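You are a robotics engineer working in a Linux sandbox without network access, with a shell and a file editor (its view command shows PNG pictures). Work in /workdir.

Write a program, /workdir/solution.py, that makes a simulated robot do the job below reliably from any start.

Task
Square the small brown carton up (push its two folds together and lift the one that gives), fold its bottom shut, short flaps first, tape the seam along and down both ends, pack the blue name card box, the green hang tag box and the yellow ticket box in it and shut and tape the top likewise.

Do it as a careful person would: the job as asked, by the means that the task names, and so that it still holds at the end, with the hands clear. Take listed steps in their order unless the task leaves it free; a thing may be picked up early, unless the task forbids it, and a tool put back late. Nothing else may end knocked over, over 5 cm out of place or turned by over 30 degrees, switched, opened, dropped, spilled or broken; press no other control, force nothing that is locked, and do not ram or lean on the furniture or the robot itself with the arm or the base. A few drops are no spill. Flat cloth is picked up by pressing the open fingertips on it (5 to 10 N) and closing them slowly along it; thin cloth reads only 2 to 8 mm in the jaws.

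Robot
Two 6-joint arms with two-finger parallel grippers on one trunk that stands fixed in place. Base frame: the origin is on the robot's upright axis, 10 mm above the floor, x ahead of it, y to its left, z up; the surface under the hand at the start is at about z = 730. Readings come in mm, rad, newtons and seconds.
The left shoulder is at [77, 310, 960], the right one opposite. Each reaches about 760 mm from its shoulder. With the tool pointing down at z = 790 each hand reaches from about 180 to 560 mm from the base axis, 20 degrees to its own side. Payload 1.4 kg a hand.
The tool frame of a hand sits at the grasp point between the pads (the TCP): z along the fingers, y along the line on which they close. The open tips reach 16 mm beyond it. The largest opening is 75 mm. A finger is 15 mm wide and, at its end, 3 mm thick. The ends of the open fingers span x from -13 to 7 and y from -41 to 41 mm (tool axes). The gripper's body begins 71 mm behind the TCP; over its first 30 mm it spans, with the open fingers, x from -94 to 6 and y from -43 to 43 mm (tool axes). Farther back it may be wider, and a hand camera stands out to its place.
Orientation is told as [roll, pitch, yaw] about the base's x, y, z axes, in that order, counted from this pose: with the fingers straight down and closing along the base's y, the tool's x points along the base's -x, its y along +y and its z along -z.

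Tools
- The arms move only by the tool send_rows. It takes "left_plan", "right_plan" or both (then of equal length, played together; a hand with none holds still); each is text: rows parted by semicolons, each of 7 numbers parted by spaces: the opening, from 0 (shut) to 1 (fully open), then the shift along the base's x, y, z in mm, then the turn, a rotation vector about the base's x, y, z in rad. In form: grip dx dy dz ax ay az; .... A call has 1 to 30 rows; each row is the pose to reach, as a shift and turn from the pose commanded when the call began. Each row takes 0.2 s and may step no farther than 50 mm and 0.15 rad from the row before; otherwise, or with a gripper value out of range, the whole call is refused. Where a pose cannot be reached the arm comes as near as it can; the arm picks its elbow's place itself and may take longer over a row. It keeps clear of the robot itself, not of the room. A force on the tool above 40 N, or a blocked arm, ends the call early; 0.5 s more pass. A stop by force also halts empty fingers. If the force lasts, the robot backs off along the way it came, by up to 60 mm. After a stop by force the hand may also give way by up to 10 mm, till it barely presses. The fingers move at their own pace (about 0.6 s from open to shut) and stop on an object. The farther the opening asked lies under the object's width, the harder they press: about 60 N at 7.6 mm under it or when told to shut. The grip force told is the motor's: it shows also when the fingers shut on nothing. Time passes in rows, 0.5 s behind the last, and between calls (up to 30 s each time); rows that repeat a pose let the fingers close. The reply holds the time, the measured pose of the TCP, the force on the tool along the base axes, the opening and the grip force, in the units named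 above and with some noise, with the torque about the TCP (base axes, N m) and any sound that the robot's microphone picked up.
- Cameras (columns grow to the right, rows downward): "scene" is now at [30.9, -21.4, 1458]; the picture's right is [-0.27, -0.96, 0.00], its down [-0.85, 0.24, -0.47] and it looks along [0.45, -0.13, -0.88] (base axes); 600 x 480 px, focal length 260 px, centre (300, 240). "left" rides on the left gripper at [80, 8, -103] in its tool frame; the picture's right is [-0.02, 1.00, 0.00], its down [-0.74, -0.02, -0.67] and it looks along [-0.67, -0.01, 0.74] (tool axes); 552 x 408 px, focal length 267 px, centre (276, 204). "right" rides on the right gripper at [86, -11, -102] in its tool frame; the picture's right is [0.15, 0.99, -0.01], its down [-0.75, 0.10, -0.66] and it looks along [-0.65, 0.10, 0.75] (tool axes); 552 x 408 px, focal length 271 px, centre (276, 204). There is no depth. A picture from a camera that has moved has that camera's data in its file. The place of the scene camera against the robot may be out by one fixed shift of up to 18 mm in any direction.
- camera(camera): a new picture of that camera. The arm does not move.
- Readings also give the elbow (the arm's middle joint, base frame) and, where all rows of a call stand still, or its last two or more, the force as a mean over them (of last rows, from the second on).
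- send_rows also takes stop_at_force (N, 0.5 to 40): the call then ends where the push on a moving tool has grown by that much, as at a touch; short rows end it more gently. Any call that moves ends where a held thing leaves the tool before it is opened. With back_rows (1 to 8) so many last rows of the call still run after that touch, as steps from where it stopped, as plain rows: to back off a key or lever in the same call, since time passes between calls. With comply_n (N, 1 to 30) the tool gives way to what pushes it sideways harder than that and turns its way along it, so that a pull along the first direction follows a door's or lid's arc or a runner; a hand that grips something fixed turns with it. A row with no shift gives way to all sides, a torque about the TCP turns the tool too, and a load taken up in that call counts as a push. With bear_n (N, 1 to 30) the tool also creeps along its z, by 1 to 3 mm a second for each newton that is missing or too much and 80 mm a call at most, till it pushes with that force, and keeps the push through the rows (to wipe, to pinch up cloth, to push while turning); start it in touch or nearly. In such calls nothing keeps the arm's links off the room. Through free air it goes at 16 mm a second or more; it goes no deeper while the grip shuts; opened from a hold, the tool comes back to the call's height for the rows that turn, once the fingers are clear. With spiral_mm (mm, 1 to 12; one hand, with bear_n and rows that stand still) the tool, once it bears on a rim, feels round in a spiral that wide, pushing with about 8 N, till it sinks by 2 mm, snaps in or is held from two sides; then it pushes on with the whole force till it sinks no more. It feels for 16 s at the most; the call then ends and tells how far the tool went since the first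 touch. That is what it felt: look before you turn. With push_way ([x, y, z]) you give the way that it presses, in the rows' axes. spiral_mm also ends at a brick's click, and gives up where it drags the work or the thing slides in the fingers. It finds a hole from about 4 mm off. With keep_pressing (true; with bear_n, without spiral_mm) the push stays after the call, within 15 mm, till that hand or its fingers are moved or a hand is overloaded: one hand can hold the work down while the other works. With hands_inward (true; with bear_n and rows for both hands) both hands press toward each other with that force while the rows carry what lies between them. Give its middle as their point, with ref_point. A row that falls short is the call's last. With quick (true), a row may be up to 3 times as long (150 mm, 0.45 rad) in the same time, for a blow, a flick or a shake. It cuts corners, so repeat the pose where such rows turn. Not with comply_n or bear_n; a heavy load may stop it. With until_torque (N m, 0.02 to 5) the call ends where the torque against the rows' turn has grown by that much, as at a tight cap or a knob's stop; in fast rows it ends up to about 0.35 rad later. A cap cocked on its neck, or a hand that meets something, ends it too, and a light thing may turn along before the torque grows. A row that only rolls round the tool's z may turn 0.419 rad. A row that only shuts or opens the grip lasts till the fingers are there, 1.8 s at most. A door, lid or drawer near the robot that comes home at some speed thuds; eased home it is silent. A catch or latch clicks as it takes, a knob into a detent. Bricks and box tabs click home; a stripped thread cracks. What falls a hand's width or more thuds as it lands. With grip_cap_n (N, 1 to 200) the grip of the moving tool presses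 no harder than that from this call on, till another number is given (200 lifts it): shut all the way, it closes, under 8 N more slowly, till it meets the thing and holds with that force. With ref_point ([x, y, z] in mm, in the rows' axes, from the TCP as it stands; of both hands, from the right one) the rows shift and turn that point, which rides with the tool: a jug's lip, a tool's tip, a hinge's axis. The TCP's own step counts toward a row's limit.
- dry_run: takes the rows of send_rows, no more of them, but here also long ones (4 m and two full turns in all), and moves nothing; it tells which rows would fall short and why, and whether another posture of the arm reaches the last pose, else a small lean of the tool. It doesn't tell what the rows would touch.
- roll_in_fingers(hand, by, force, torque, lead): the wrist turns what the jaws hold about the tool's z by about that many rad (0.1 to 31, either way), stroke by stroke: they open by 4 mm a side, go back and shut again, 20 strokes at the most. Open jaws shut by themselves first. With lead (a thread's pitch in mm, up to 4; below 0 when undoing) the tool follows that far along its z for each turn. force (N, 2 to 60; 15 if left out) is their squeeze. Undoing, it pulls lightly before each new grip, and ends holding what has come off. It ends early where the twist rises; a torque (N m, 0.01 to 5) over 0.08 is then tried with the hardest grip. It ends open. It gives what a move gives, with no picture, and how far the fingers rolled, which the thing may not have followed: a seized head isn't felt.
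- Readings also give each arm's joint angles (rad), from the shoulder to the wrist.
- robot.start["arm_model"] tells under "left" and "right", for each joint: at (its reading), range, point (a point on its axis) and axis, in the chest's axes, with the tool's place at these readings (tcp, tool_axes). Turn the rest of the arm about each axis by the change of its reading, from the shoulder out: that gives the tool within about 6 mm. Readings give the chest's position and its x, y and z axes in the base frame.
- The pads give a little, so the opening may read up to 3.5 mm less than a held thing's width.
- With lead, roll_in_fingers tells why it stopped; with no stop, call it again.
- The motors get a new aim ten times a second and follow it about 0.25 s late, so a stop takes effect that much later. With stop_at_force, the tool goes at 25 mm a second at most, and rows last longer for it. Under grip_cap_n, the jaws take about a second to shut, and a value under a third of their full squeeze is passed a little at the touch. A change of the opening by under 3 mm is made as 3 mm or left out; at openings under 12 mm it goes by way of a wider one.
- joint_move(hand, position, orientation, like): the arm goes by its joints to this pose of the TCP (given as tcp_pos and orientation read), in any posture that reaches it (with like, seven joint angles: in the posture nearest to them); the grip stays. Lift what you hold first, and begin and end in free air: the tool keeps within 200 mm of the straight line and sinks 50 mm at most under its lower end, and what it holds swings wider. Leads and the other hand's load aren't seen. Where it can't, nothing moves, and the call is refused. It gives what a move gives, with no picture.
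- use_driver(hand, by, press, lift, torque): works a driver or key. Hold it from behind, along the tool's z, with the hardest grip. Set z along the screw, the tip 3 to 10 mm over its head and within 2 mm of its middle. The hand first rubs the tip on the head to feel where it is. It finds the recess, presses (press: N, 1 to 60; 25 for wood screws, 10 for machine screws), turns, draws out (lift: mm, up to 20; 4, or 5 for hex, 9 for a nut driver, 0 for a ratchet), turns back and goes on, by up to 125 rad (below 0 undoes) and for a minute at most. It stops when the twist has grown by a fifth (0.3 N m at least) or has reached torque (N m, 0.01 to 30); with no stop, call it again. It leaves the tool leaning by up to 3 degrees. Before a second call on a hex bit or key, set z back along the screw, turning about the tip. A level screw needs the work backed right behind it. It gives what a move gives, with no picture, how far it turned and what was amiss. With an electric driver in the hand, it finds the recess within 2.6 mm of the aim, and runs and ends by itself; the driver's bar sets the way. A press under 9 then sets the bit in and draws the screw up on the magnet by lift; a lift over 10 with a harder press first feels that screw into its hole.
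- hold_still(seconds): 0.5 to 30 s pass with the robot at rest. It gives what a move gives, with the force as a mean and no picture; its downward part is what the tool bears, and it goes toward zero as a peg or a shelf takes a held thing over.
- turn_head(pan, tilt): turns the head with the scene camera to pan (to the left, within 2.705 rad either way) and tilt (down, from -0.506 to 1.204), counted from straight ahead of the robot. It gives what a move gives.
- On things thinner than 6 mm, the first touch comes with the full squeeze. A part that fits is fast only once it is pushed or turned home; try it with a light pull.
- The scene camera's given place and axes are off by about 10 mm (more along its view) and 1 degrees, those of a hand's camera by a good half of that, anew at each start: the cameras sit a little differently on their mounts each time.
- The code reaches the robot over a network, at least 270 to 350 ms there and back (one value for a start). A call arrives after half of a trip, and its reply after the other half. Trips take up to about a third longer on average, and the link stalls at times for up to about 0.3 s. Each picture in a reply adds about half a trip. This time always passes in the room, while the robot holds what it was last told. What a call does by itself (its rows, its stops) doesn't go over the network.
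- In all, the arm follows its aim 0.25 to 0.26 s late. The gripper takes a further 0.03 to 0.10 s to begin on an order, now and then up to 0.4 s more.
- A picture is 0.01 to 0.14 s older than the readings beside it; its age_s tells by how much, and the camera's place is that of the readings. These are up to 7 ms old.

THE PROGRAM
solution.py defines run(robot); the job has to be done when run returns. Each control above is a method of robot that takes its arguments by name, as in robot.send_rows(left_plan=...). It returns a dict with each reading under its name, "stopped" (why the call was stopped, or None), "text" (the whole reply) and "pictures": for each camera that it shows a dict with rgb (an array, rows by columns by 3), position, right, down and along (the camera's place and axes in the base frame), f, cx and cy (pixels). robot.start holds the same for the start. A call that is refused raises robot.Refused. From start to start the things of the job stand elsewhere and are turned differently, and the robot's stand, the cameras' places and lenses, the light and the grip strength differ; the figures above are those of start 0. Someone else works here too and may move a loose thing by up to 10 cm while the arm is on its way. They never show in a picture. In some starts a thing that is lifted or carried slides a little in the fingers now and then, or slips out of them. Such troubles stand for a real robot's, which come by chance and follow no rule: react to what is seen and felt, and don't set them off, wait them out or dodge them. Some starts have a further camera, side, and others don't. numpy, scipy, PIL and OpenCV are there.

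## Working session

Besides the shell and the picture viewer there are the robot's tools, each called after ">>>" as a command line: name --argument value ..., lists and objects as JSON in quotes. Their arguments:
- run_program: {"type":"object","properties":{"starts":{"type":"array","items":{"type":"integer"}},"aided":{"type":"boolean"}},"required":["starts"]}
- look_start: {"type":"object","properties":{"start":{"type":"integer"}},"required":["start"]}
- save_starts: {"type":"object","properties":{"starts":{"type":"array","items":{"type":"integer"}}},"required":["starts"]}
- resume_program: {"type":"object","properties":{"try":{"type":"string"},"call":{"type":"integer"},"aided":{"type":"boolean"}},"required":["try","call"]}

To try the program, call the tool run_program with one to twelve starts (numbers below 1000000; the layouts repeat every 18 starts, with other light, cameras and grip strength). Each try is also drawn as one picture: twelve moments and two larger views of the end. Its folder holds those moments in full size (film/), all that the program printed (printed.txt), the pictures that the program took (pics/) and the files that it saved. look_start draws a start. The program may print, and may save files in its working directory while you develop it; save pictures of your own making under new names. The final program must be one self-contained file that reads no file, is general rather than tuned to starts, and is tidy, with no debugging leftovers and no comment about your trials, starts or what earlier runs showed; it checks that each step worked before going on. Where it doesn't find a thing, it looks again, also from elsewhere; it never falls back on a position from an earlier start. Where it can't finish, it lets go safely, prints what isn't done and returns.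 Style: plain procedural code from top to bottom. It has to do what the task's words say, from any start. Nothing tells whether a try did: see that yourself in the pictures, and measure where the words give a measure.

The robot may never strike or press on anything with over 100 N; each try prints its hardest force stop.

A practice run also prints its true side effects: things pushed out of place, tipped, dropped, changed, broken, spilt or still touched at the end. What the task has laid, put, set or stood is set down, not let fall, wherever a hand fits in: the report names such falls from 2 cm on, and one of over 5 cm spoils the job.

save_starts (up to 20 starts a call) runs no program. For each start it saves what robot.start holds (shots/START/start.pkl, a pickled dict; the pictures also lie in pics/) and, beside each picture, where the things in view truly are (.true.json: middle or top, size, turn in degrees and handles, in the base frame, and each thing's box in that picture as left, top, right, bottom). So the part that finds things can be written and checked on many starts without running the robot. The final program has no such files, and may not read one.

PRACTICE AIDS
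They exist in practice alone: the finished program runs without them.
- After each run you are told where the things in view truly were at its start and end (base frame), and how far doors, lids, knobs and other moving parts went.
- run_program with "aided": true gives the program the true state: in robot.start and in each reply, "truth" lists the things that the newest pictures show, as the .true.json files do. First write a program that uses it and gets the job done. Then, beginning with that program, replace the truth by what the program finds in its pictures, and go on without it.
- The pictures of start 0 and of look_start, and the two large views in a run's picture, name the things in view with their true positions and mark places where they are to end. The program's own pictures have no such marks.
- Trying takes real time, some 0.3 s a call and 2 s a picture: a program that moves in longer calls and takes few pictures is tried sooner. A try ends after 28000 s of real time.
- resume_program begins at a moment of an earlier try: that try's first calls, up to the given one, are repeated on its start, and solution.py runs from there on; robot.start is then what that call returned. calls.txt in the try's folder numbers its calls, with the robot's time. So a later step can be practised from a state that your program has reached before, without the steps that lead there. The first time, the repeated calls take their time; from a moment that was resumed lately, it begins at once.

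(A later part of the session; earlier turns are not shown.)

```bash
cd /workdir && cat src/a_motion.py src/b_room.py
```

```text
import re
from contextlib import suppress
from functools import partial
from itertools import product
from types import SimpleNamespace as Record

import cv2
import numpy as np
from scipy import ndimage
from scipy.spatial.transform import Rotation

# Lengths are in mm, angles in rad and forces in N, in the robot's base frame.
HANDS = ("left", "right")
SIDE = {"left": 1, "right": -1}
X, Y, Z = np.eye(3)
NONE = np.zeros(3)
DEG = np.pi / 180

S = Record()  # the robot, its last readings and what is known of the room


class Failed(Exception):
    """A step did not work and could not be put right."""


# ---------------------------------------------------------------- geometry

def unit(v):
    return np.asarray(v, float) / np.linalg.norm(v)


def cross(a, b):
    return np.array([a[1] * b[2] - a[2] * b[1], a[2] * b[0] - a[0] * b[2], a[0] * b[1] - a[1] * b[0]])


def turn(vector):
    return cv2.Rodrigues(np.asarray(vector, float))[0]


def turn_vector(R):
    return Rotation.from_matrix(R).as_rotvec()


def heading(angle):
    return np.array([np.cos(angle), np.sin(angle), 0.0])


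def bearing(v):
    return np.arctan2(v[1], v[0])


def wrap(angle, period=2 * np.pi):
    return (angle + period / 2) % period - period / 2


def tool_axes(along, camera_side):
    """Tool orientation with the fingers along one direction and the camera toward another."""
    z = unit(along)
    x = unit(camera_side - z * (camera_side @ z))
    return np.column_stack([x, cross(z, x), z])


# ---------------------------------------------------------------- the arms
# Joints: azimuth, shoulder, elbow, wrist pitch, wrist side lean, roll.

LOW = np.array([-2.58, -1.535, 0.30, -1.535, -1.535, -2.059])
HIGH = np.array([2.58, 2.059, 3.054, 1.535, 1.535, 2.059])
STIFFNESS = np.array([80, 80, 80, 10, 10, 10]) * 1000.0
GEAR_GIVE = np.array([0.04, 0.04, 0.04, 0.4, 0.4, 0.4]) * DEG / 1000
FRICTION = np.array([3.7, 3.7, 3.7, 7.5, 7, 6]) / 1000
LOAD_FRICTION = np.array([0, 1.2, 1.2, 1.5, 5, 0]) / 1e6
UPPER_ARM, FOREARM, FOREARM_BEND = 264.0, np.hypot(245, 60), np.arctan2(60, 245)
TOOL_DOWN = np.diag([-1.0, 1.0, -1.0])
TIP = np.array([0.0, 0.0, 16.0])
OPEN = 75.0


def chain(hand, q):
    """TCP, tool axes, and each joint's place and axis."""
    ahead, left = heading(q[0]), heading(q[0] + np.pi / 2)
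    root = np.array([60.0, 300.0 * SIDE[hand], 960.0])
    shoulder = root + 20 * ahead
    elbow = shoulder + UPPER_ARM * (np.sin(q[1]) * ahead + np.cos(q[1]) * Z)
    slope = q[1] + q[2] - FOREARM_BEND
    wrist = elbow + FOREARM * (np.sin(slope) * ahead + np.cos(slope) * Z)
    pitch = q[1] + q[2] + q[3]
    link = np.sin(pitch) * ahead + np.cos(pitch) * Z
    under = np.cos(pitch) * ahead - np.sin(pitch) * Z
    knuckle = wrist + 74 * link
    z = np.cos(q[4]) * link + np.sin(q[4]) * left
    x = np.cos(q[5]) * under + np.sin(q[5]) * cross(z, under)
    return (knuckle + 166.2 * z + 44 * x, np.column_stack([x, cross(z, x), z]),
            np.array([root, shoulder, elbow, wrist, knuckle, knuckle]), np.array([Z, left, left, left, -under, z]))


def joints_for(hand, p, R):
    """The one posture that gives this pose. Beyond reach, the elbow angle comes out below its range."""
    z = R[:, 2]
    w = p - 166.2 * z - 44 * R[:, 0] - [60, 300 * SIDE[hand], 960]
    azimuth = bearing(w)
    ahead, left = heading(azimuth), heading(azimuth + np.pi / 2)
    pitch = wrap(np.arctan2(-z[2], z @ ahead) - 1) + 1
    r, v = w @ ahead - 20 - 74 * np.cos(pitch), w[2] + 74 * np.sin(pitch)
    d = np.clip(np.hypot(r, v), 30, UPPER_ARM + FOREARM - 0.01)
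    shoulder = np.arctan2(r, v) - np.arccos((UPPER_ARM ** 2 + d * d - FOREARM ** 2) / (2 * UPPER_ARM * d))
    elbow = np.pi + FOREARM_BEND - np.arccos((UPPER_ARM ** 2 + FOREARM ** 2 - d * d) / (2 * UPPER_ARM * FOREARM))
    under = -np.sin(pitch) * ahead - np.cos(pitch) * Z
    return np.array([azimuth, shoulder, elbow - max(0, np.hypot(r, v) - d) / 100, pitch + np.pi / 2 - shoulder - elbow,
                     np.arcsin(np.clip(z @ left, -1, 1)), np.arctan2(cross(under, R[:, 0]) @ z, under @ R[:, 0])])


def joint_margin(q):
    """The least angle to a joint's limit; 2 mm left to stretch count as a degree."""
    return min(np.minimum(q - LOW, HIGH - q).min(), 0.56 * (q[2] - FOREARM_BEND) ** 2)


def torques(links, force, place):
    return np.einsum("ij,ij->i", links[3], np.cross(place - links[2], force))


def own_weight(links):
    _, R, at, _ = links
    masses = ((2, 14.4, (at[1] + at[2]) / 2), (3, 9.6, (at[2] + at[3]) / 2), (4, 4.6, 0.2 * at[3] + 0.8 * at[4]),
              (6, 10.3, at[5] + 63 * R[:, 2]))
    return sum(torques(links, -weight * Z, place) * (np.arange(6) < count) for count, weight, place in masses)


def load_torques(hand, links):
    weight, place = S.arm[hand].load
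    return torques(links, -weight * Z, links[0] + links[1] @ place)


def reading_error(hand, q):
    """What the true joint angles have over those that are read."""
    links = chain(hand, q)
    return S.arm[hand].offset + GEAR_GIVE * (own_weight(links) + load_torques(hand, links))


def read_pose(hand):
    return (np.array(S.now[hand + "_tcp_pos"], float),
            Rotation.from_euler("xyz", S.now[hand + "_orientation"]).as_matrix() @ TOOL_DOWN)


def read_joints(hand):
    return joints_for(hand, *read_pose(hand))


def true_pose(hand, q=None):
    q = read_joints(hand) if q is None else q
    p, R = chain(hand, q + reading_error(hand, q))[:2]
    return p + S.arm[hand].shift, R


def where(hand, point=TIP):
    p, R = true_pose(hand)
    return p + R @ point


def aim(place, R, opening=0.0, push=NONE, point=TIP):
    """A goal for a hand: its point (tool axes) at this place, pushing with this force; opening in mm."""
    return Record(place=np.array(place, float), R=R, opening=opening, push=np.array(push, float), point=point)


def changed(goal, shift=NONE, **values):
    return Record(**{**vars(goal), "place": goal.place + shift, **values})


def posture(hand, goal):
    return joints_for(hand, goal.place - goal.R @ goal.point - S.arm[hand].shift, goal.R)


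def reach_margin(hand, goals):
    return min(joint_margin(posture(hand, goal) - S.arm[hand].offset) for goal in goals)


def command_for(hand, goal):
    """The pose to command so that the soft joints come to rest at the goal and push as it says."""
    arm = S.arm[hand]
    q = posture(hand, goal)
    links = chain(hand, q)
    q = q - reading_error(hand, q)
    arm.sense = np.clip(arm.sense + (q - arm.wanted) / 0.003, -1, 1)
    arm.wanted = q
    effort = torques(links, goal.push, goal.place) - load_torques(hand, links)
    friction = FRICTION + LOAD_FRICTION * np.abs(effort - own_weight(links))
    q = q + effort / STIFFNESS + friction * arm.sense + arm.trim
    return chain(hand, np.clip(q, LOW + 0.01, HIGH - 0.01))[:2]


def rows_for(paths):
    """For each row, every hand's opening and commanded pose; a step that is too long for one row is divided."""
    rows, last = [], {hand: S.arm[hand].command for hand in paths}
    for goals in zip(*paths.values()):
        commands = {hand: command_for(hand, goal) for hand, goal in zip(paths, goals)}
        steps = {hand: (p - last[hand][0], turn_vector(R @ last[hand][1].T)) for hand, (p, R) in commands.items()}
        count = 1 + int(max(max(np.linalg.norm(shift) / 49, np.linalg.norm(angle) / 0.145) for shift, angle in steps.values()))
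        for part in np.arange(1, count + 1) / count:
            rows.append({hand: (goal.opening, last[hand][0] + part * steps[hand][0], turn(part * steps[hand][1]) @ last[hand][1])
                         for hand, goal in zip(paths, goals)})
        last = commands
    return rows


def play(paths, **options):
    """Sends each hand through its goals, one a row. Tells whether all rows were played."""
    rows = rows_for(paths)
    for first in range(0, len(rows), 30):
        plans, before = {}, {hand: (0, *S.arm[hand].command) for hand in paths}
        for hand, (_, p0, R0) in before.items():
            part = [row[hand] for row in rows[first:first + 30]]
            plans[hand + "_plan"] = ";".join(" ".join("%.5f" % v for v in (opening / OPEN, *(p - p0), *turn_vector(R @ R0.T)))
                                             for opening, p, R in part)
            S.arm[hand].command = part[-1][1:]
        S.now = S.robot.send_rows(**plans, **options)
        S.heard += "".join(line for line in S.now["text"].splitlines() if line.startswith("heard"))
        short = dict(re.findall(r"(left|right) hand out of reach.*?row (\d+)", S.now["text"]))
        if S.now["stopped"] or short:
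            for hand, path in paths.items():
                take_stock(hand, path[-1])
                if not S.now["stopped"]:
                    reached = min(map(int, short.values())) - (hand in short)
                    S.arm[hand].command, S.arm[hand].unsure = [before, *rows[first:]][reached][hand][1:], True
            return False
    for hand, path in paths.items():
        S.arm[hand].goal = path[-1]
    return True


def relax(hand):
    """Commands the arm to where it stands. After a row that fell short, its commanded pose is only roughly known."""
    pose = read_pose(hand)
    with suppress(S.robot.Refused):
        S.now = S.robot.joint_move(hand=hand, position=list(S.now[hand + "_tcp_pos"]),
                                   orientation=list(S.now[hand + "_orientation"]), like=list(S.now[hand + "_joint angles"]))
        S.arm[hand].command, S.arm[hand].unsure = pose, False


def take_stock(hand, goal):
    """Notes that the arm is commanded to where it stands, as at the start and after a stop."""
    arm = S.arm[hand]
    arm.command, arm.wanted, arm.sense = read_pose(hand), read_joints(hand), np.zeros(6)
    arm.goal = aim(where(hand, goal.point), true_pose(hand)[1], goal.opening, point=goal.point)


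def between(hand, a, b, part, by_joints):
    if by_joints:
        p, R = chain(hand, (1 - part) * posture(hand, a) + part * posture(hand, b))[:2]
        place = p + S.arm[hand].shift + R @ b.point
    else:
        place = (1 - part) * (a.place + a.R @ (b.point - a.point)) + part * b.place
        R = turn(part * turn_vector(b.R @ a.R.T)) @ a.R
    return aim(place, R, b.opening, (1 - part) * a.push + part * b.push, b.point)


def rows_needed(hand, a, b, step, by_joints):
    """So many rows keep each step within step mm, and its turn and change of force in proportion."""
    goals = [between(hand, a, b, part, by_joints) for part in np.linspace(0, 1, 5)]
    need = 0
    for g, h in zip(goals, goals[1:]):
        shift = max(np.linalg.norm(h.place - g.place), np.linalg.norm(h.place - g.place - (h.R - g.R) @ b.point))
        angle = np.linalg.norm(turn_vector(h.R @ g.R.T))
        wrist = np.abs((posture(hand, h) - posture(hand, g))[3:] * [250, 180, 60]).max()
        need = max(need, max(shift / step, wrist / step, angle / 0.09) + np.linalg.norm(h.push - g.push) / 2.5)
    return max(1, int(np.ceil(4 * need)))


def move(step=30, by_joints=False, options=None, **goals):
    """Moves one hand, or both in step, through a goal or a list of goals."""
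    goals = {hand: goal if isinstance(goal, list) else [goal] for hand, goal in goals.items()}
    paths = {hand: [] for hand in goals}
    last = {hand: S.arm[hand].goal for hand in goals}
    for hand in goals if by_joints else ():
        S.arm[hand].trim = np.zeros(6)
    for stage in zip(*goals.values()):
        stage = dict(zip(goals, stage))
        count = max(rows_needed(hand, last[hand], stage[hand], step, by_joints) for hand in stage)
        for hand in stage:
            paths[hand] += [between(hand, last[hand], stage[hand], (i + 1) / count, by_joints) for i in range(count)]
        last = stage
    return play(paths, **(options or {}))


def open_fingers(hand, opening):
    goal = changed(S.arm[hand].goal, opening=opening, push=NONE)
    play({hand: [goal] * 3})
    return goal


def back_off(*hands, up=60):
    """The hands stop pushing and rise from where they are."""
    here = {hand: changed(S.arm[hand].goal, place=where(hand, S.arm[hand].goal.point), push=NONE) for hand in hands}
    move(12, **{hand: [goal, changed(goal, up * Z)] for hand, goal in here.items()})


def miss(hand):
    """How far the hand is from its goal, not counting the direction in which it presses on something."""
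    goal = S.arm[hand].goal
    error = goal.place - where(hand, goal.point)
    return np.linalg.norm(error - goal.push * (error @ goal.push) / (goal.push @ goal.push + 1e-9))


def settle(*hands, within=1.5, rounds=3):
    """Trims the commands till the readings agree with the goals, and leaves a push as it is."""
    for _ in range(rounds):
        off = [hand for hand in hands if miss(hand) > within]
        if not off:
            return
        for hand in off:
            arm = S.arm[hand]
            error = arm.wanted - read_joints(hand)
            pressing = torques(chain(hand, arm.wanted), arm.goal.push, arm.goal.place)
            error -= pressing / STIFFNESS * (pressing @ error) / (pressing @ (pressing / STIFFNESS) + 1e-9)
            arm.trim = np.clip(arm.trim + 0.6 * error, -0.05, 0.05)
            arm.sense = np.where(np.abs(error) > 0.002, 0.5 * (arm.sense + np.sign(error)), arm.sense)
        play({hand: [S.arm[hand].goal] for hand in off})


def wake(robot):
    S.robot, S.now, S.heard = robot, robot.start, ""
    S.arm = {hand: Record(offset=np.zeros(6), shift=NONE, trim=np.zeros(6), load=(0.0, NONE), carried=np.zeros((0, 4)),
                          unsure=False) for hand in HANDS}
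    for hand in HANDS:
        take_stock(hand, aim(NONE, TOOL_DOWN, min(OPEN, S.now[hand + "_width"])))


# ---------------------------------------------------------------- keeping clear

# Balls (x, y, z, radius) that cover one finger, less half the opening in y, and the gripper's body.
FINGER = np.array([[0, 1, 12, 4], [-4, 3, -5, 10], [-14, 6, -30, 18], [-12, 12, -56, 20], [-45, 8, -52, 20],
                   [-78, 6, -60, 16]], float)
GRIPPER = np.array([[-16, 22, -84, 23], [-16, -22, -84, 23], [-72, 22, -84, 23], [-72, -22, -84, 23],
                    [-44, 0, -115, 32], [-44, 0, -150, 32], [-44, 0, -185, 33]], float)


def balls(hand, q, opening):
    """The arm as balls, from the two fingertips back to the shoulder."""
    p, R, at, axes = chain(hand, q)
    one = FINGER + [0, opening / 2, 0, 0]
    lens = S.camera[hand].place
    stalk = [np.r_[lens + part * ([-15, 0, -130] - lens), r] for part, r in ((0, 18), (0.3, 10), (0.55, 10), (0.8, 10))]
    tool = np.vstack([np.stack([one, one * [1, -1, 1, 1]], 1).reshape(-1, 4), GRIPPER, stalk])
    forearm = at[2] + 60 * turn(-(np.pi / 2 - FOREARM_BEND) * axes[1]) @ unit(at[3] - at[2])
    arm = [np.r_[at[4] + 55 * axes[4], 38], np.r_[(at[3] + at[4]) / 2 + 30 * axes[4], 35], np.r_[at[2], 55],
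           np.r_[forearm, 52], np.r_[at[3], 44]]
    arm += [np.r_[place, 38] for place in np.linspace(forearm, at[3], 7)[1:-1]]
    arm += [np.r_[place, 42] for place in np.linspace(at[1], at[2], 6)]
    arm += [np.r_[at[0], 58], np.r_[at[0] - 60 * Z, 55]]
    return np.vstack([np.c_[p + tool[:, :3] @ R.T, tool[:, 3]], arm]) + np.r_[S.arm[hand].shift, 0]


def block(middle, R, size):
    return Record(middle=np.asarray(middle, float), R=R, half=np.asarray(size, float) / 2)


def distances(points, solid):
    d = np.abs((points - solid.middle) @ solid.R) - solid.half
    return np.linalg.norm(np.maximum(d, 0), axis=-1) + np.minimum(d.max(-1), 0)


def gap_to(shape, solids):
    return min([(distances(shape[:, :3], solid) - shape[:, 3]).min() for solid in solids], default=1000)


def gap_between(a, b):
    return (np.linalg.norm(a[:, None, :3] - b[:, :3], axis=2) - a[:, None, 3] - b[:, 3]).min()


def other(hand):
    return HANDS[hand == "left"]


def shape_at(hand, goal):
    return balls(hand, posture(hand, goal), goal.opening)


def laden(hand, q, opening):
    """What the hand carries and the arm, as balls."""
    (p, R), carried = chain(hand, q)[:2], S.arm[hand].carried
    return np.vstack([np.c_[p + S.arm[hand].shift + carried[:, :3] @ R.T, carried[:, 3]], balls(hand, q, opening)])


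def laden_at(hand, goal=None):
    goal = goal or S.arm[hand].goal
    return laden(hand, posture(hand, goal), goal.opening)


def clearance(hand, q, opening, solids, other_arm):
    shape = laden(hand, q, opening)
    return min((shape[:, 2] - shape[:, 3]).min() - S.table, gap_to(shape[:-8], solids), gap_between(shape, other_arm),
               gap_between(shape[:-16], shape[-8:]))


def obstacles(*but):
    trunk = [block([0, 0, 856], np.eye(3), [372, 1030, 44]), block([0, 0, 1180], np.eye(3), [60, 60, 660])]
    return trunk + [solid for name, solids in S.things.items() if name not in but for solid in solids]


def goal_at(hand, q, opening):
    p, R = chain(hand, q)[:2]
    return aim(p + S.arm[hand].shift + R @ TIP, R, opening)


def strained(hand, goal):
    """The pose that is commanded for a goal's push."""
    q = posture(hand, goal)
    return goal_at(hand, q + torques(chain(hand, q), goal.push, goal.place) / STIFFNESS, goal.opening)


def route(hand, goal, wanted=25):
    """Postures by way of which the arm swings to the goal clear of everything known."""
    a, b = posture(hand, S.arm[hand].goal), posture(hand, goal)
    solids, other_arm = obstacles(), laden_at(other(hand))
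    at_ends = [clearance(hand, q, goal.opening, solids, other_arm) for q in (a, b)]

    def lack(stops, worst):
        found = 0
        for q0, q1 in zip(stops, stops[1:]):
            for q in np.linspace(q0, q1, 2 + int(np.abs((q1 - q0) * [12, 12, 10, 7, 6, 5]).max()))[1:]:
                need = min(wanted, *(gap - 3 + 40 * np.abs(q - end).max() for gap, end in zip(at_ends, (a, b))))
                found = max(found, need - clearance(hand, q, goal.opening, solids, other_arm))
                if found >= worst:
                    return found
        return found

    best, least = [], lack([a, b], 1000)
    chance = np.random.default_rng(0)
    for attempt in range(150):
        if least <= 0:
            break
        raised = np.array([0, -0.25, -0.1, 0, 0, 0]) * chance.uniform(0.3, 1.8)
        vias = [np.clip(a + part * (b - a) + raised + chance.normal(0, 0.05 + attempt / 300, 6), LOW + 0.15, HIGH - 0.15)
                for part in ([0.5] if attempt % 2 == 0 else [0.15, 0.85])]
        found = lack([a, *vias, b], least)
        if found < least:
            best, least = vias, found
    if least > wanted:
        raise Failed(f"the {hand} arm finds no free way")
    return [goal_at(hand, q, goal.opening) for q in best] + [goal]


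def shy_away(hand):
    """Moves the arm a little, to where it has more room."""
    goal, solids, other_arm = S.arm[hand].goal, obstacles(), laden_at(other(hand))
    q = posture(hand, goal)
    freer = best_by_trial(lambda trial: clearance(hand, trial, goal.opening, solids, other_arm + [0, 0, 0, 25]),
                          np.maximum(q - 0.12, LOW + 0.05), np.minimum(q + 0.12, HIGH - 0.05), 40)
    move(15, by_joints=True, **{hand: goal_at(hand, freer, goal.opening)})


def travel(step=36, **goals):
    """Swings the hands to their goals, one after the other."""
    for hand, goal in goals.items():
        if reach_margin(hand, [goal]) < -4 * DEG:
            raise Failed(f"the {hand} arm does not reach where it has to")
        for attempt in range(4):
            if not carries(hand):
                unload(hand)
            if not move(step, by_joints=True, **{hand: route(hand, goal, 25 + 8 * attempt)}):
                shy_away(hand)
            elif S.arm[hand].unsure and attempt < 3 or miss(hand) > 25:
                relax(hand)
            else:
                break
        else:
            raise Failed(f"the {hand} arm is held up on its way")


def parked(hand):
    return goal_at(hand, np.array([0.75 * SIDE[hand], -0.2, 1.75, 1.2, 0, 0]), S.arm[hand].goal.opening)


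def park(*hands):
    travel(**{hand: parked(hand) for hand in hands if np.linalg.norm(where(hand) - parked(hand).place) > 25})


# ---------------------------------------------------------------- carrying

HELD_WIDTH = {"left": (45, 68), "right": (15, 28)}  # a box, the tape gun's handle


def carries(hand):
    low, high = HELD_WIDTH[hand]
    return len(S.arm[hand].carried) > 0 and low < S.now[hand + "_width"] < high


def unload(hand):
    S.arm[hand].load, S.arm[hand].carried = (0.0, NONE), np.zeros((0, 4))


def take_up(hand, grip, weight, middle, places, radii):
    """Grips and lifts a thing, whose shape is given as balls. Tells whether the hand has it."""
    arm = S.arm[hand]
    arm.taken_at = arm.goal
    move(options=dict(grip_cap_n=grip), **{hand: [changed(arm.goal, opening=0)] * 7})
    p, R = true_pose(hand)
    arm.load, arm.carried = (weight, (middle - p) @ R), np.c_[(places - p) @ R, radii]
    if carries(hand):
        move(12, **{hand: changed(arm.goal, 70 * Z)})
    if not carries(hand):
        unload(hand)
        move(12, **{hand: [changed(arm.goal, opening=arm.taken_at.opening)] * 3 + [changed(arm.taken_at, 70 * Z)]})
    return carries(hand)


def set_down(hand, put):
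    """Lays down what the hand carries, unless it slips out on the way."""
    travel(22, **{hand: changed(put, 65 * Z, opening=0)})
    settle(hand, within=3)
    if carries(hand):
        move(8, **{hand: changed(put, -Z, opening=0)})
    unload(hand)
    here = S.arm[hand].goal
    move(12, **{hand: [here] + [changed(here, opening=put.opening)] * 3 + [changed(put, 70 * Z)]})


def free_hands():
    """Each hand stops pressing, lays what it carries back where that was taken, and goes out of the way."""
    for hand in HANDS[::-1]:
        goal = S.arm[hand].goal
        here = changed(goal, place=where(hand, goal.point), push=NONE, opening=0 if carries(hand) else max(goal.opening, 25))
        away = -20 * unit(goal.push) if goal.push.any() else NONE
        move(10, **{hand: [here, here, changed(here, away), changed(here, away + 45 * Z)]})
        if carries(hand):
            set_down(hand, S.arm[hand].taken_at)
        park(hand)


# ---------------------------------------------------------------- cameras

def picture_axes(picture):
    u, _, v = np.linalg.svd(np.column_stack([picture["right"], picture["down"], picture["along"]]))
    return u @ v


def learn_cameras():
    """Where each hand camera is said to sit on its tool. Calibration finds each camera's error and colour cast."""
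    S.camera = {"scene": Record(error=np.zeros(6), cast=1)}
    for hand in HANDS:
        picture, (p, R) = S.now["pictures"][hand], read_pose(hand)
        S.camera[hand] = Record(place=R.T @ (picture["position"] - p), axes=R.T @ picture_axes(picture),
                                error=np.zeros(6), cast=1)


def look(name):
    picture = S.robot.camera(camera=name)["pictures"][name]
    view = Record(name=name, rgb=np.float32(picture["rgb"] / S.camera[name].cast), f=picture["f"],
                  centre=np.array([picture["cx"], picture["cy"]]) - 0.5,
                  told=(np.array(picture["position"], float), picture_axes(picture)),
                  joints=read_joints(name) if name in HANDS else None,
                  arms=[balls(h, read_joints(h) + S.arm[h].offset, S.now[h + "_width"]) for h in HANDS])
    return located(view)


def located(view):
    """Gives the view its camera's place and axes by the present calibration."""
    camera = S.camera[view.name]
    if view.name in HANDS:
        p, R = true_pose(view.name, view.joints)
        place, axes = p + R @ camera.place, R @ camera.axes
    else:
        place, axes = view.told
    view.place, view.axes = place + axes @ camera.error[:3], axes @ turn(camera.error[3:])
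    return view


def project(view, points):
    d = (points - view.place) @ view.axes
    return view.centre + view.f * d[..., :2] / np.maximum(d[..., 2:], 1)


def sample(image, pixels):
    """Values of an image at a 2-D array of pixel positions."""
    return cv2.remap(image, np.ascontiguousarray(pixels, np.float32), None, cv2.INTER_LINEAR,
                     borderMode=cv2.BORDER_REPLICATE)


def viewpoints(hand, target, count, distances_=(270, 340), least_slope=42 * DEG):
    """Goals, as unlike each other as may be, from which the hand's camera looks down on the target."""
    sight = unit([-0.38, 0, 0.92])
    azimuth = bearing(target - [60, 300 * SIDE[hand], 0])
    solids, other_arm = obstacles(), laden_at(other(hand))
    found = []
    for pitch in np.arange(25, 120, 15) * DEG:
        for lean in np.arange(-60, 61, 20) * DEG:
            for roll in np.arange(-100, 101, 25) * DEG:
                R = chain(hand, [azimuth, 0, np.pi / 2, pitch, lean, roll])[1]
                for distance in distances_ if (R @ sight)[2] < -np.sin(least_slope) else ():
                    q = posture(hand, aim(target - distance * R @ sight, R, point=S.camera[hand].place))
                    if joint_margin(q) > 0.12 and clearance(hand, q, OPEN, solids, other_arm) > 45:
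                        found.append(q)
    if not found:
        return []
    found = np.array(found)
    chosen = [found[np.argmin(np.linalg.norm(found - found.mean(0), axis=1))]]
    while len(chosen) < min(count, len(found)):
        apart = np.linalg.norm((found[:, None] - chosen) * [1, 1, 1, 1, 1.3, 0.6], axis=2).min(1)
        chosen.append(found[apart.argmax()])
    return [goal_at(hand, q, OPEN) for q in sorted(chosen, key=lambda q: q[5] + 0.5 * q[4])]


def ease(hand, goals, solids):
    """How freely the arm passes through these goals: the less of its joints' margin (degrees) and its room (mm)."""
    worst = reach_margin(hand, goals) / DEG
    for goal in goals if worst > 0 else ():
        shape = shape_at(hand, goal)
        worst = min(worst, gap_to(shape[:-8], solids), (shape[6:, 2] - shape[6:, 3]).min() - S.table)
    return worst


def easiest(hand, plans, *touched):
    """The first plan, a list of goals, that the arm follows with ease; failing that, the least cramped one."""
    solids = obstacles(*touched)
    return max(plans, key=lambda goals: min(15, ease(hand, goals, solids)))


def best_by_trial(score, low, high, tries=150):
    """Values within the bounds that score well."""
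    chance, found = np.random.default_rng(0), []
    for values in sorted(chance.uniform(low, high, (tries, len(low))), key=score)[-3:]:
        best = score(values)
        for size in np.linspace(0.12, 0.01, tries):
            trial = np.clip(values + chance.normal(0, size * np.subtract(high, low)), low, high)
            best, values = max((best, values), (score(trial), trial), key=lambda pair: pair[0])
        found.append(values)
    return max(found, key=score)
```

```bash
cd /workdir && cat src/d_survey.py src/j_pack.py src/k_places.py src/m_run.py; cat dev/s24.py; cat dev/off.py; cat dev/b.sh
```

```text
# ---------------------------------------------------------------- looking round

def expect_room():
    """Till they are seen, the arms keep clear of where the table and its leaflet may be."""
    S.table, S.gun_moved = 740.0, False
    S.things = {"leaflet": [block([720, -200, 870], np.eye(3), [200, 900, 270])]}


def turn_head(pan=-0.15):
    S.now = S.robot.turn_head(pan=pan, tilt=1.05)


def look_aside(pan):
    turn_head(pan)
    view = look("scene")
    turn_head()
    return view


def survey():
    """Finds the table and the flat carton, and calibrates arms and cameras on the carton."""
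    park(*HANDS)
    turn_head()
    views = [look("scene")]
    find_table(views[0])
    carton = find_flat_carton(views[0]) or find_flat_carton(look_aside(0.3)) or find_flat_carton(look_aside(-0.6))
    if not carton:
        raise Failed("the flat carton is not found")
    carton = right_way_round(views, refit_carton(views, carton, radii=(8, 5, 3, 2))[0])
    keep_carton(carton)
    for hand in HANDS:
        for goal in viewpoints(hand, carton.place + S.table * Z, 7):
            travel(**{hand: goal})
            views.append(look(hand))
        park(hand)
    check_carton()
    if calibrate(views, carton) < 0.25:
        raise Failed("the cameras do not agree")
    match_colours(views)
    for hand in HANDS:
        S.arm[hand].goal = aim(where(hand), true_pose(hand)[1], OPEN)
    find_table(look("scene"))
    look_round("tape gun", *BOX_COLOURS)


def keep_gun(values):
    S.gun = values
    place, R = gun_lying(values)
    S.things["tape gun"] = [gun_parts(place, R)[0], block(place + R @ [25, 9, 0], R, [130, 106, 58]),
                       block(place + R @ [115, -32, 0], R, [80, 64, 58])]


def measure(view, name, rough):
    """Fits a box or the gun to the view, notes where it is, and tells whether it is there."""
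    near, is_box = view.name in HANDS, name in BOX_COLOURS
    values, share, least = None, 0, 0.5 if near and is_box else 0.3
    if rough is not None:
        values, share = (refit_box if is_box else refit_gun)([view], rough, (8, 5, 3, 2) if near else (4, 3, 2))
    if share < least and near and is_box:
        values, share = fit_tumbled_box(view, name)
    if share < least or np.linalg.norm(values[:2] - S.carton.place[:2]) < 90:
        return False
    if is_box:
        S.things[name] = [box_at(values)]
    else:
        keep_gun(values)
    return True


def note(view, name):
    return measure(view, name, spot_box(view, name) if name in BOX_COLOURS else spot_gun(view))


def hand_for(name):
    return "left" if name in BOX_COLOURS else "right"


def note_from_near(name, target, count):
    hand = hand_for(name)
    ranges = (200, 260) if name in BOX_COLOURS else (250, 310)
    for goal in (viewpoints(hand, target, count, ranges, 52 * DEG) or viewpoints(hand, target, count))[::-SIDE[hand]]:
        travel(**{hand: goal})
        if note(look(hand), name):
            return True
    return False


def search(name):
    """Looks for a thing with the head turned to either side, then with a hand's camera."""
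    for pan in (0.4, -0.7):
        if note(look_aside(pan), name):
            return
    if not any(note_from_near(name, np.array([x, y * SIDE[hand_for(name)], S.table]), 1)
               for x, y in ((330, 420), (560, 380), (560, 120), (330, 150))):
        raise Failed(f"the {name} is not found")


def look_round(*names):
    park(*HANDS)
    view = look("scene")
    for name in [name for name in names if not note(view, name)]:
        search(name)


def look_over(name):
    """Measures a box or the gun from nearby, with a hand's camera."""
    if name not in S.things or not note_from_near(name, S.things[name][0].middle, 3):
        look_round(name)
        note_from_near(name, S.things[name][0].middle, 3)
    return S.things[name][0]


def still_there(name):
    """Tells whether the hand over a box or the gun sees it where it was."""
    known = S.things[name][0]
    rough = np.r_[known.middle[:2], bearing(known.R[:, 0])] if name in BOX_COLOURS else S.gun
    return measure(look(hand_for(name)), name, rough) and np.linalg.norm(S.things[name][0].middle - known.middle) < 8


def likeliest_carton(view, guesses, spread):
    rough = [drawn_to_card(view, guess, spread) for guess in guesses]
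    return max(((*refit_carton([view], carton, spread), covered) for carton, covered in rough),
               key=lambda found: (2 + found[1]) * (found[2] - 2 * tape_mismatch(view, found[0])))[:2]


def locate_carton(guesses, **freedom):
    """With the arms out of the way, finds which of the guesses the carton is like, and where it is.

    If it is like none, the head turns and looks for it in any turn and on any face."""
    park(*HANDS)
    spread = leeway(**freedom)
    carton, share = likeliest_carton(look("scene"), [carton_with(guess, yaw=guess.yaw + change * DEG)
                                                     for guess in guesses for change in (0, -25, 25)], spread)
    for pan in (0.15, -0.45):
        if share < 0.35:
            stances = (LYING, ON_END, BOTTOM_UP, TOP_UP) if guesses[0].shear > 0.5 else (LYING,)
            anyhow = [carton_with(guesses[0], yaw=yaw * DEG, stance=stance) for stance in stances for yaw in range(0, 360, 30)]
            carton, share = max((carton, share), likeliest_carton(look_aside(pan), anyhow, spread), key=lambda found: found[1])
    if share < 0.3:
        raise Failed("the carton is not found")
    keep_carton(carton)
    return carton


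def check_carton():
    """Before the hands come down on the carton, it has to be still in its place."""
    carton, share = refit_carton([look("scene")], S.carton)
    S.checked = share, np.linalg.norm(carton.place - S.carton.place)
    if share < 0.1 or np.linalg.norm(carton.place - S.carton.place) > 15:
        raise Failed("the carton has been moved")


def inspect_carton(hand):
    """Measures the carton more closely, with a hand's camera."""
    views = []
    for goal in viewpoints(hand, S.carton.place + (S.table + 100) * Z, 3, (270, 320), 50 * DEG):
        travel(**{hand: goal})
        views.append(look(hand))
    keep_carton(refit_carton(views, S.carton, leeway(0.05, 0.03), (10, 6, 4, 3, 2))[0])
    return views

# ---------------------------------------------------------------- packing

# Two boxes lie lengthwise along the long walls and the third across them, all in the middle: so the short flaps
# can still be folded past level.
FLOOR = 2 * BOARD


def way_in(number, foot):
    """The goals by which a box, with its foot at this point of the tool, goes from above the carton to its place."""
    ahead = heading(wrap(S.carton.yaw + np.pi / 2, np.pi))
    wall = (WIDTH - S.now["left_width"]) / 2
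    if number == 2:
        stops = [(-12, up, 0) for up in (195, 140, 100, BOX_SIZE[2] + 20, BOX_SIZE[2] - 2)]
    else:
        stops = [(side * aside, up, side * tilt) for side in [(1, -1)[number]]
                 for aside, up, tilt in ((0, 195, 0), (0, 140, 0), (0, 100, 0), (wall, 50, 14), (wall, 4, 14))]
    goals, body = [], np.array([0, 0, -90.0])
    for aside, up, tilt in stops:
        R = tool_axes(np.sin(tilt * DEG) * ahead - np.cos(tilt * DEG) * Z, -ahead if number == 2 else cross(Z, ahead))
        place = S.carton.place + aside * ahead + (S.table + FLOOR + up) * Z + R @ (body - foot)
        swung = [aim(place + R_ @ (foot - body), R_, point=foot)
                 for swing in range(0, 1 + int(up / 6), 3) for R_ in [turn(-swing * DEG * ahead) @ R]]
        goals.append(max(swung, key=lambda goal: min(5 * DEG, reach_margin("left", [goal]))))
    return goals


def pack_box(number, name):
    box, point = look_over(name), np.array([-22.0 * (number == 2), 0, 31])
    plan = easiest("left", ([aim(np.r_[box.middle[:2], S.table + up], tool_axes(-Z, side * box.R[:, 0]), OPEN, point=point)
                             for up in (70, 0)] for side in (1, -1)), name)
    if not lies_flat(box) or ease("left", plan, obstacles(name)) < 4:
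        return move_box(name, 450)
    if not take_box(name, plan[1]):
        return
    foot = S.arm["left"].load[1] * [1, 0, 1] + box.half[2] * Z
    over, *inside, put = way_in(number, foot)
    travel(25, left=over)
    check_carton()
    settle("left", within=2)
    if not carries("left"):
        return
    move(10, left=inside)
    settle("left", within=1.5)
    move(6, left=put)
    unload("left")
    opening = S.now["left_width"] + 9
    move(8, left=[put] + [changed(goal, opening=opening) for goal in (put, put, put, *inside[::-1], over)])


def seen_inside(views, name):
    mouth = block(S.carton.place + (S.table + 160) * Z, turn(S.carton.yaw * Z), [LENGTH - 20, WIDTH - 20, 0])
    return max(np.vdot(silhouette(view, [mouth]), BOX_COLOURS[name](colours(view.rgb))) for view in views) > 150


def pack(name):
    for attempt in range(10):
        if name not in S.things and seen_inside(inspect_carton("left"), name):
            return
        pack_box(list(BOX_COLOURS).index(name), name)
    raise Failed(f"the {name} does not get into the carton")

# ---------------------------------------------------------------- choosing where to work

USUAL_TAPING = np.array([435, 45, -4 * DEG, 0])


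def choose_taping_place(height):
    """Where the carton stands end on, so that the gun gets round it and the left hand onto its flaps."""
    S.held = gun_in_hand(TAPING_GRIP)
    trunk, leaflet = obstacles(*S.things), S.things["leaflet"]

    def score(values):
        place, yaw, swivel = np.r_[values[:2], 0], values[2], values[3]
        S.seam = Record(top=place + (S.table + height) * Z, way=-heading(yaw))
        track = [on_track(t, gap=8) for t in (-END - 52, -END - 30, -END, END + 30)] + [on_track(END + 57, steeper=6)]
        gun = [np.c_[g.place + (GUN_BALLS[:, :3] - ROLLER) @ (g.R @ S.held.axes).T, GUN_BALLS[:, 3]] for g in track]
        right_arm = [shape_at("right", goal) for goal in track]
        holding = strained("left", fork(S.seam.top, yaw, swivel, 38, HOLDING_FORCE))
        left_arm = shape_at("left", holding)
        reaching = np.vstack(gun + [shape[:-8] for shape in right_arm])
        folding = [reach_margin(hand, [pressing(S.seam.top + 70 * Z - 80 * inward, inward)])
                   for hand in HANDS for inward in [heading(yaw - SIDE[hand] * np.pi / 2)]]
        tipping = max(tipping_margin(Record(place=place, yaw=yaw), first) for first in (40, 55)) if height > 100 else 1
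        room = np.array([min(folding) / DEG + 3, tipping / DEG + 9,
                         reach_margin("right", track) / DEG, reach_margin("left", [holding]) / DEG,
                         gap_to(reaching, trunk), gap_to(left_arm[:-8], trunk), gap_to(reaching, leaflet) / 2,
                         gap_between(left_arm, np.vstack(right_arm[:3])) - 22, 30 - swivel / DEG / 2,
                         inland(rim(floor_area(place, yaw, -114, 114, -20, 20))).min() / 2 + 6])
        return -np.linalg.norm(np.minimum(room - 15, 0)) - np.linalg.norm((values - USUAL_TAPING) * [0.03, 0.03, 8, 6])

    x, y, yaw, swivel = best_by_trial(score, [390, -120, -0.55, 0], [490, 110, 0.1, 0.6])
    return Record(place=np.array([x, y, 0]), yaw=yaw, swivel=swivel)

# ---------------------------------------------------------------- the job

def stand_up():
    bring_carton(S.folding, BOTTOM_UP)


def turn_over():
    bring_carton(S.folding, TOP_UP)
    inspect_carton("left")


STEPS = [("finding the things", survey),
         ("making room", make_room),
         ("laying the flat carton ready", slide_flat_carton),
         ("squaring the carton up", square_up),
         ("standing it bottom up", stand_up),
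         ("folding the short bottom flaps", fold_short_flaps),
         ("folding the long bottom flaps", crease_long_flaps),
         ("taping the bottom", shut_and_tape),
         ("turning the carton over", turn_over),
         *((f"packing the {name}", partial(pack, name)) for name in BOX_COLOURS),
         ("folding the short top flaps", fold_short_flaps),
         ("folding the long top flaps", crease_long_flaps),
         ("taping the top", shut_and_tape),
         ("putting the tape gun back", put_gun_back)]


def look_afresh():
    """After trouble: long flaps that were held shut may have sprung open, and things may lie elsewhere."""
    held = flap_angle(0) > 80
    locate_carton([S.carton] + [with_flaps(S.carton, upper_end(), [0, 2], 50)] * int(held), shear=0.04)
    view = look("scene")
    for name in ("tape gun", *BOX_COLOURS):
        note(view, name)


def carry_out(name, step):
    """Does one step, and begins it anew after trouble. Tells whether it got done."""
    for attempt in range(4):
        try:
            if attempt:
                free_hands()
            if attempt and step is not survey:
                look_afresh()
            step()
            return True
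        except Exception as trouble:
            print(f"Trouble with {name}: {trouble}")
    return False


def run(robot):
    wake(robot)
    learn_cameras()
    expect_room()
    for number, (name, step) in enumerate(STEPS):
        if not carry_out(name, step):
            with suppress(Exception):
                free_hands()
                put_gun_back()
            print("Not done: " + ", ".join(name for name, _ in STEPS[number:]))
            return
    print("The carton is packed, and taped at the bottom and the top.")
exec(open('dev/off.py').read())
class Stop(Exception): pass
def travel(**g):
    g=g['left']; print('  tip',g.place.round(),'z',g.R[:,2],'x',g.R[:,0],'q',(posture('left',g)/DEG).round()); raise Stop
for d,tag,name in (('55','01','blue name card box'),('55','11','yellow ticket box'),('65','11','yellow ticket box'),('68','01','blue name card box'),('68','10','green hang tag box'),('69','11','yellow ticket box'),('70','10','green hang tag box')):
    load_state(f'runs/095_start{d}/state_{tag}.pkl'); print(d,name,np.hypot(*(S.things[name][0].middle[:2]-[60,300])).round())
    try: drag_box(name,free_place(name,450))
    except Stop: pass
load_state('runs/095_start70/state_trouble704.pkl'); print(S.gun_home, gun_grasp(S.gun_home,S.held.grip).place, chain('right',np.array([-33,64,51,35,42,-57])*DEG)[0],posture('right',gun_grasp(S.gun_home,S.held.grip))/DEG)
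"""offline helper: loads src parts into one namespace"""
import glob,pickle,json,sys
for f in sorted(glob.glob('/workdir/src/[a-y]_*.py')): exec(compile(open(f).read(),f,'exec'))
np.set_printoptions(precision=2,suppress=True,linewidth=200)
class Fake:
    def __init__(s,st): s.start=st
    def camera(s,camera): return s.start
def load_start(i):
    st=pickle.load(open(f'/workdir/shots/{i}/start.pkl','rb')); wake(Fake(st)); learn_cameras(); S.table=740; S.things={}
    T={}
    for f in glob.glob(f'/workdir/shots/{i}/pics/*.true.json'):
        for t in json.load(open(f))['things']: T[t['name']]=t
    return T
def tile(ims,cols,out='/workdir/dev/m1.png',scale=1):
    ims=[cv2.resize(np.clip(i,0,255).astype(np.uint8),None,fx=scale,fy=scale,interpolation=cv2.INTER_AREA if scale<1 else cv2.INTER_CUBIC) for i in ims]
    ims=[i if i.ndim==3 else np.dstack([i]*3) for i in ims]
    h=max(i.shape[0] for i in ims); w=max(i.shape[1] for i in ims); M=np.zeros((h*((len(ims)+cols-1)//cols),w*cols,3),np.uint8)
    for k,i in enumerate(ims): M[k//cols*h:k//cols*h+i.shape[0],k%cols*w:k%cols*w+i.shape[1]]=i
    cv2.imwrite(out,M[...,::-1])
def draw(im,v,solids,col=(255,0,0),k=1):
    for s in solids:
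        cv2.polylines(im,[cv2.convexHull(np.round(((project(v,corners(s))+0.5)*k-0.5)*16).astype(np.int32))],True,col,1,cv2.LINE_AA,4)
def load_views(d):
    load_start(0); V,T,S.camera=pickle.load(open(d+'/views.pkl','rb'))
    for _,v in V: v.rgb=v.rgb.astype(np.float32)
    return V,T
def load_state(f):
    load_start(0); d=pickle.load(open(f,'rb')); d.pop('calls'); vars(S).update(d)
    for c in S.camera.values(): vars(c).setdefault('cast',1)
    for a in S.arm.values(): a.carried=np.reshape(a.carried,(-1,4))
    if hasattr(S,'carton'): vars(S.carton).setdefault('taped',())
    if hasattr(getattr(S,'carton',0),'turns'): S.carton.stance=turn((1-S.carton.turns)*np.pi/2*X); del S.carton.turns
def load_pic(f,name='scene',joints=None):
    j=json.load(open(f[:-4]+'.json')); j['rgb']=cv2.imread(f)[...,::-1]; return j
def view_of(f,name='scene'):
    p=load_pic(f); S.robot=Fake({'pictures':{name:p}}); v=look(name); v.arms=[np.zeros((1,4))]; return v
def hand_view(f):
    name='left' if 'left' in f else 'right'; p=load_pic(f); c=S.camera[name]; R=picture_axes(p)@c.axes.T; t=np.array(p['position'])-R@c.place
    v=view_of(f,name); v.joints=joints_for(name,t,R); v.arms=[balls(name,v.joints+S.arm[name].offset,75)]; return located(v)
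def rectified(v,o,a,b,ra,rb,k=3):
    A,B=np.meshgrid(np.arange(*ra,1/k),np.arange(*rb,1/k)); im=np.clip(sample(v.rgb,project(v,o+A[...,None]*a+B[...,None]*b)),0,255).astype(np.uint8).copy()
    for x in range(int(np.ceil(ra[0]/10))*10,ra[1],10):
        u=int((x-ra[0])*k); cv2.line(im,(u,0),(u,8),(255,255,255))
        if x%20==0: cv2.putText(im,str(x),(u-10,20),0,0.35,(255,255,255))
    return im
#!/bin/bash
# usage: b.sh eN [state.pkl ...]  -> solution.py (experiment build); with several states the one nearest in time is taken
cd /workdir
cat src/[a-y]_*.py dev/dbg.py > solution.py
e=$1; shift
if [ -n "$1" ]; then python3 - "$@" >> solution.py <<'P'
import zlib,base64,pickle,sys
B=[open(f,'rb').read() for f in sys.argv[1:]]; print('BLOB=',[base64.b64encode(zlib.compress(b)) for b in B])
for f,b in zip(sys.argv[1:],B): sys.stderr.write('%s: resume at call %d\n'%(f,pickle.loads(b)['calls']))
P
fi
cat dev/$e.py >> solution.py
python3 -m py_compile solution.py && rm -rf __pycache__
```

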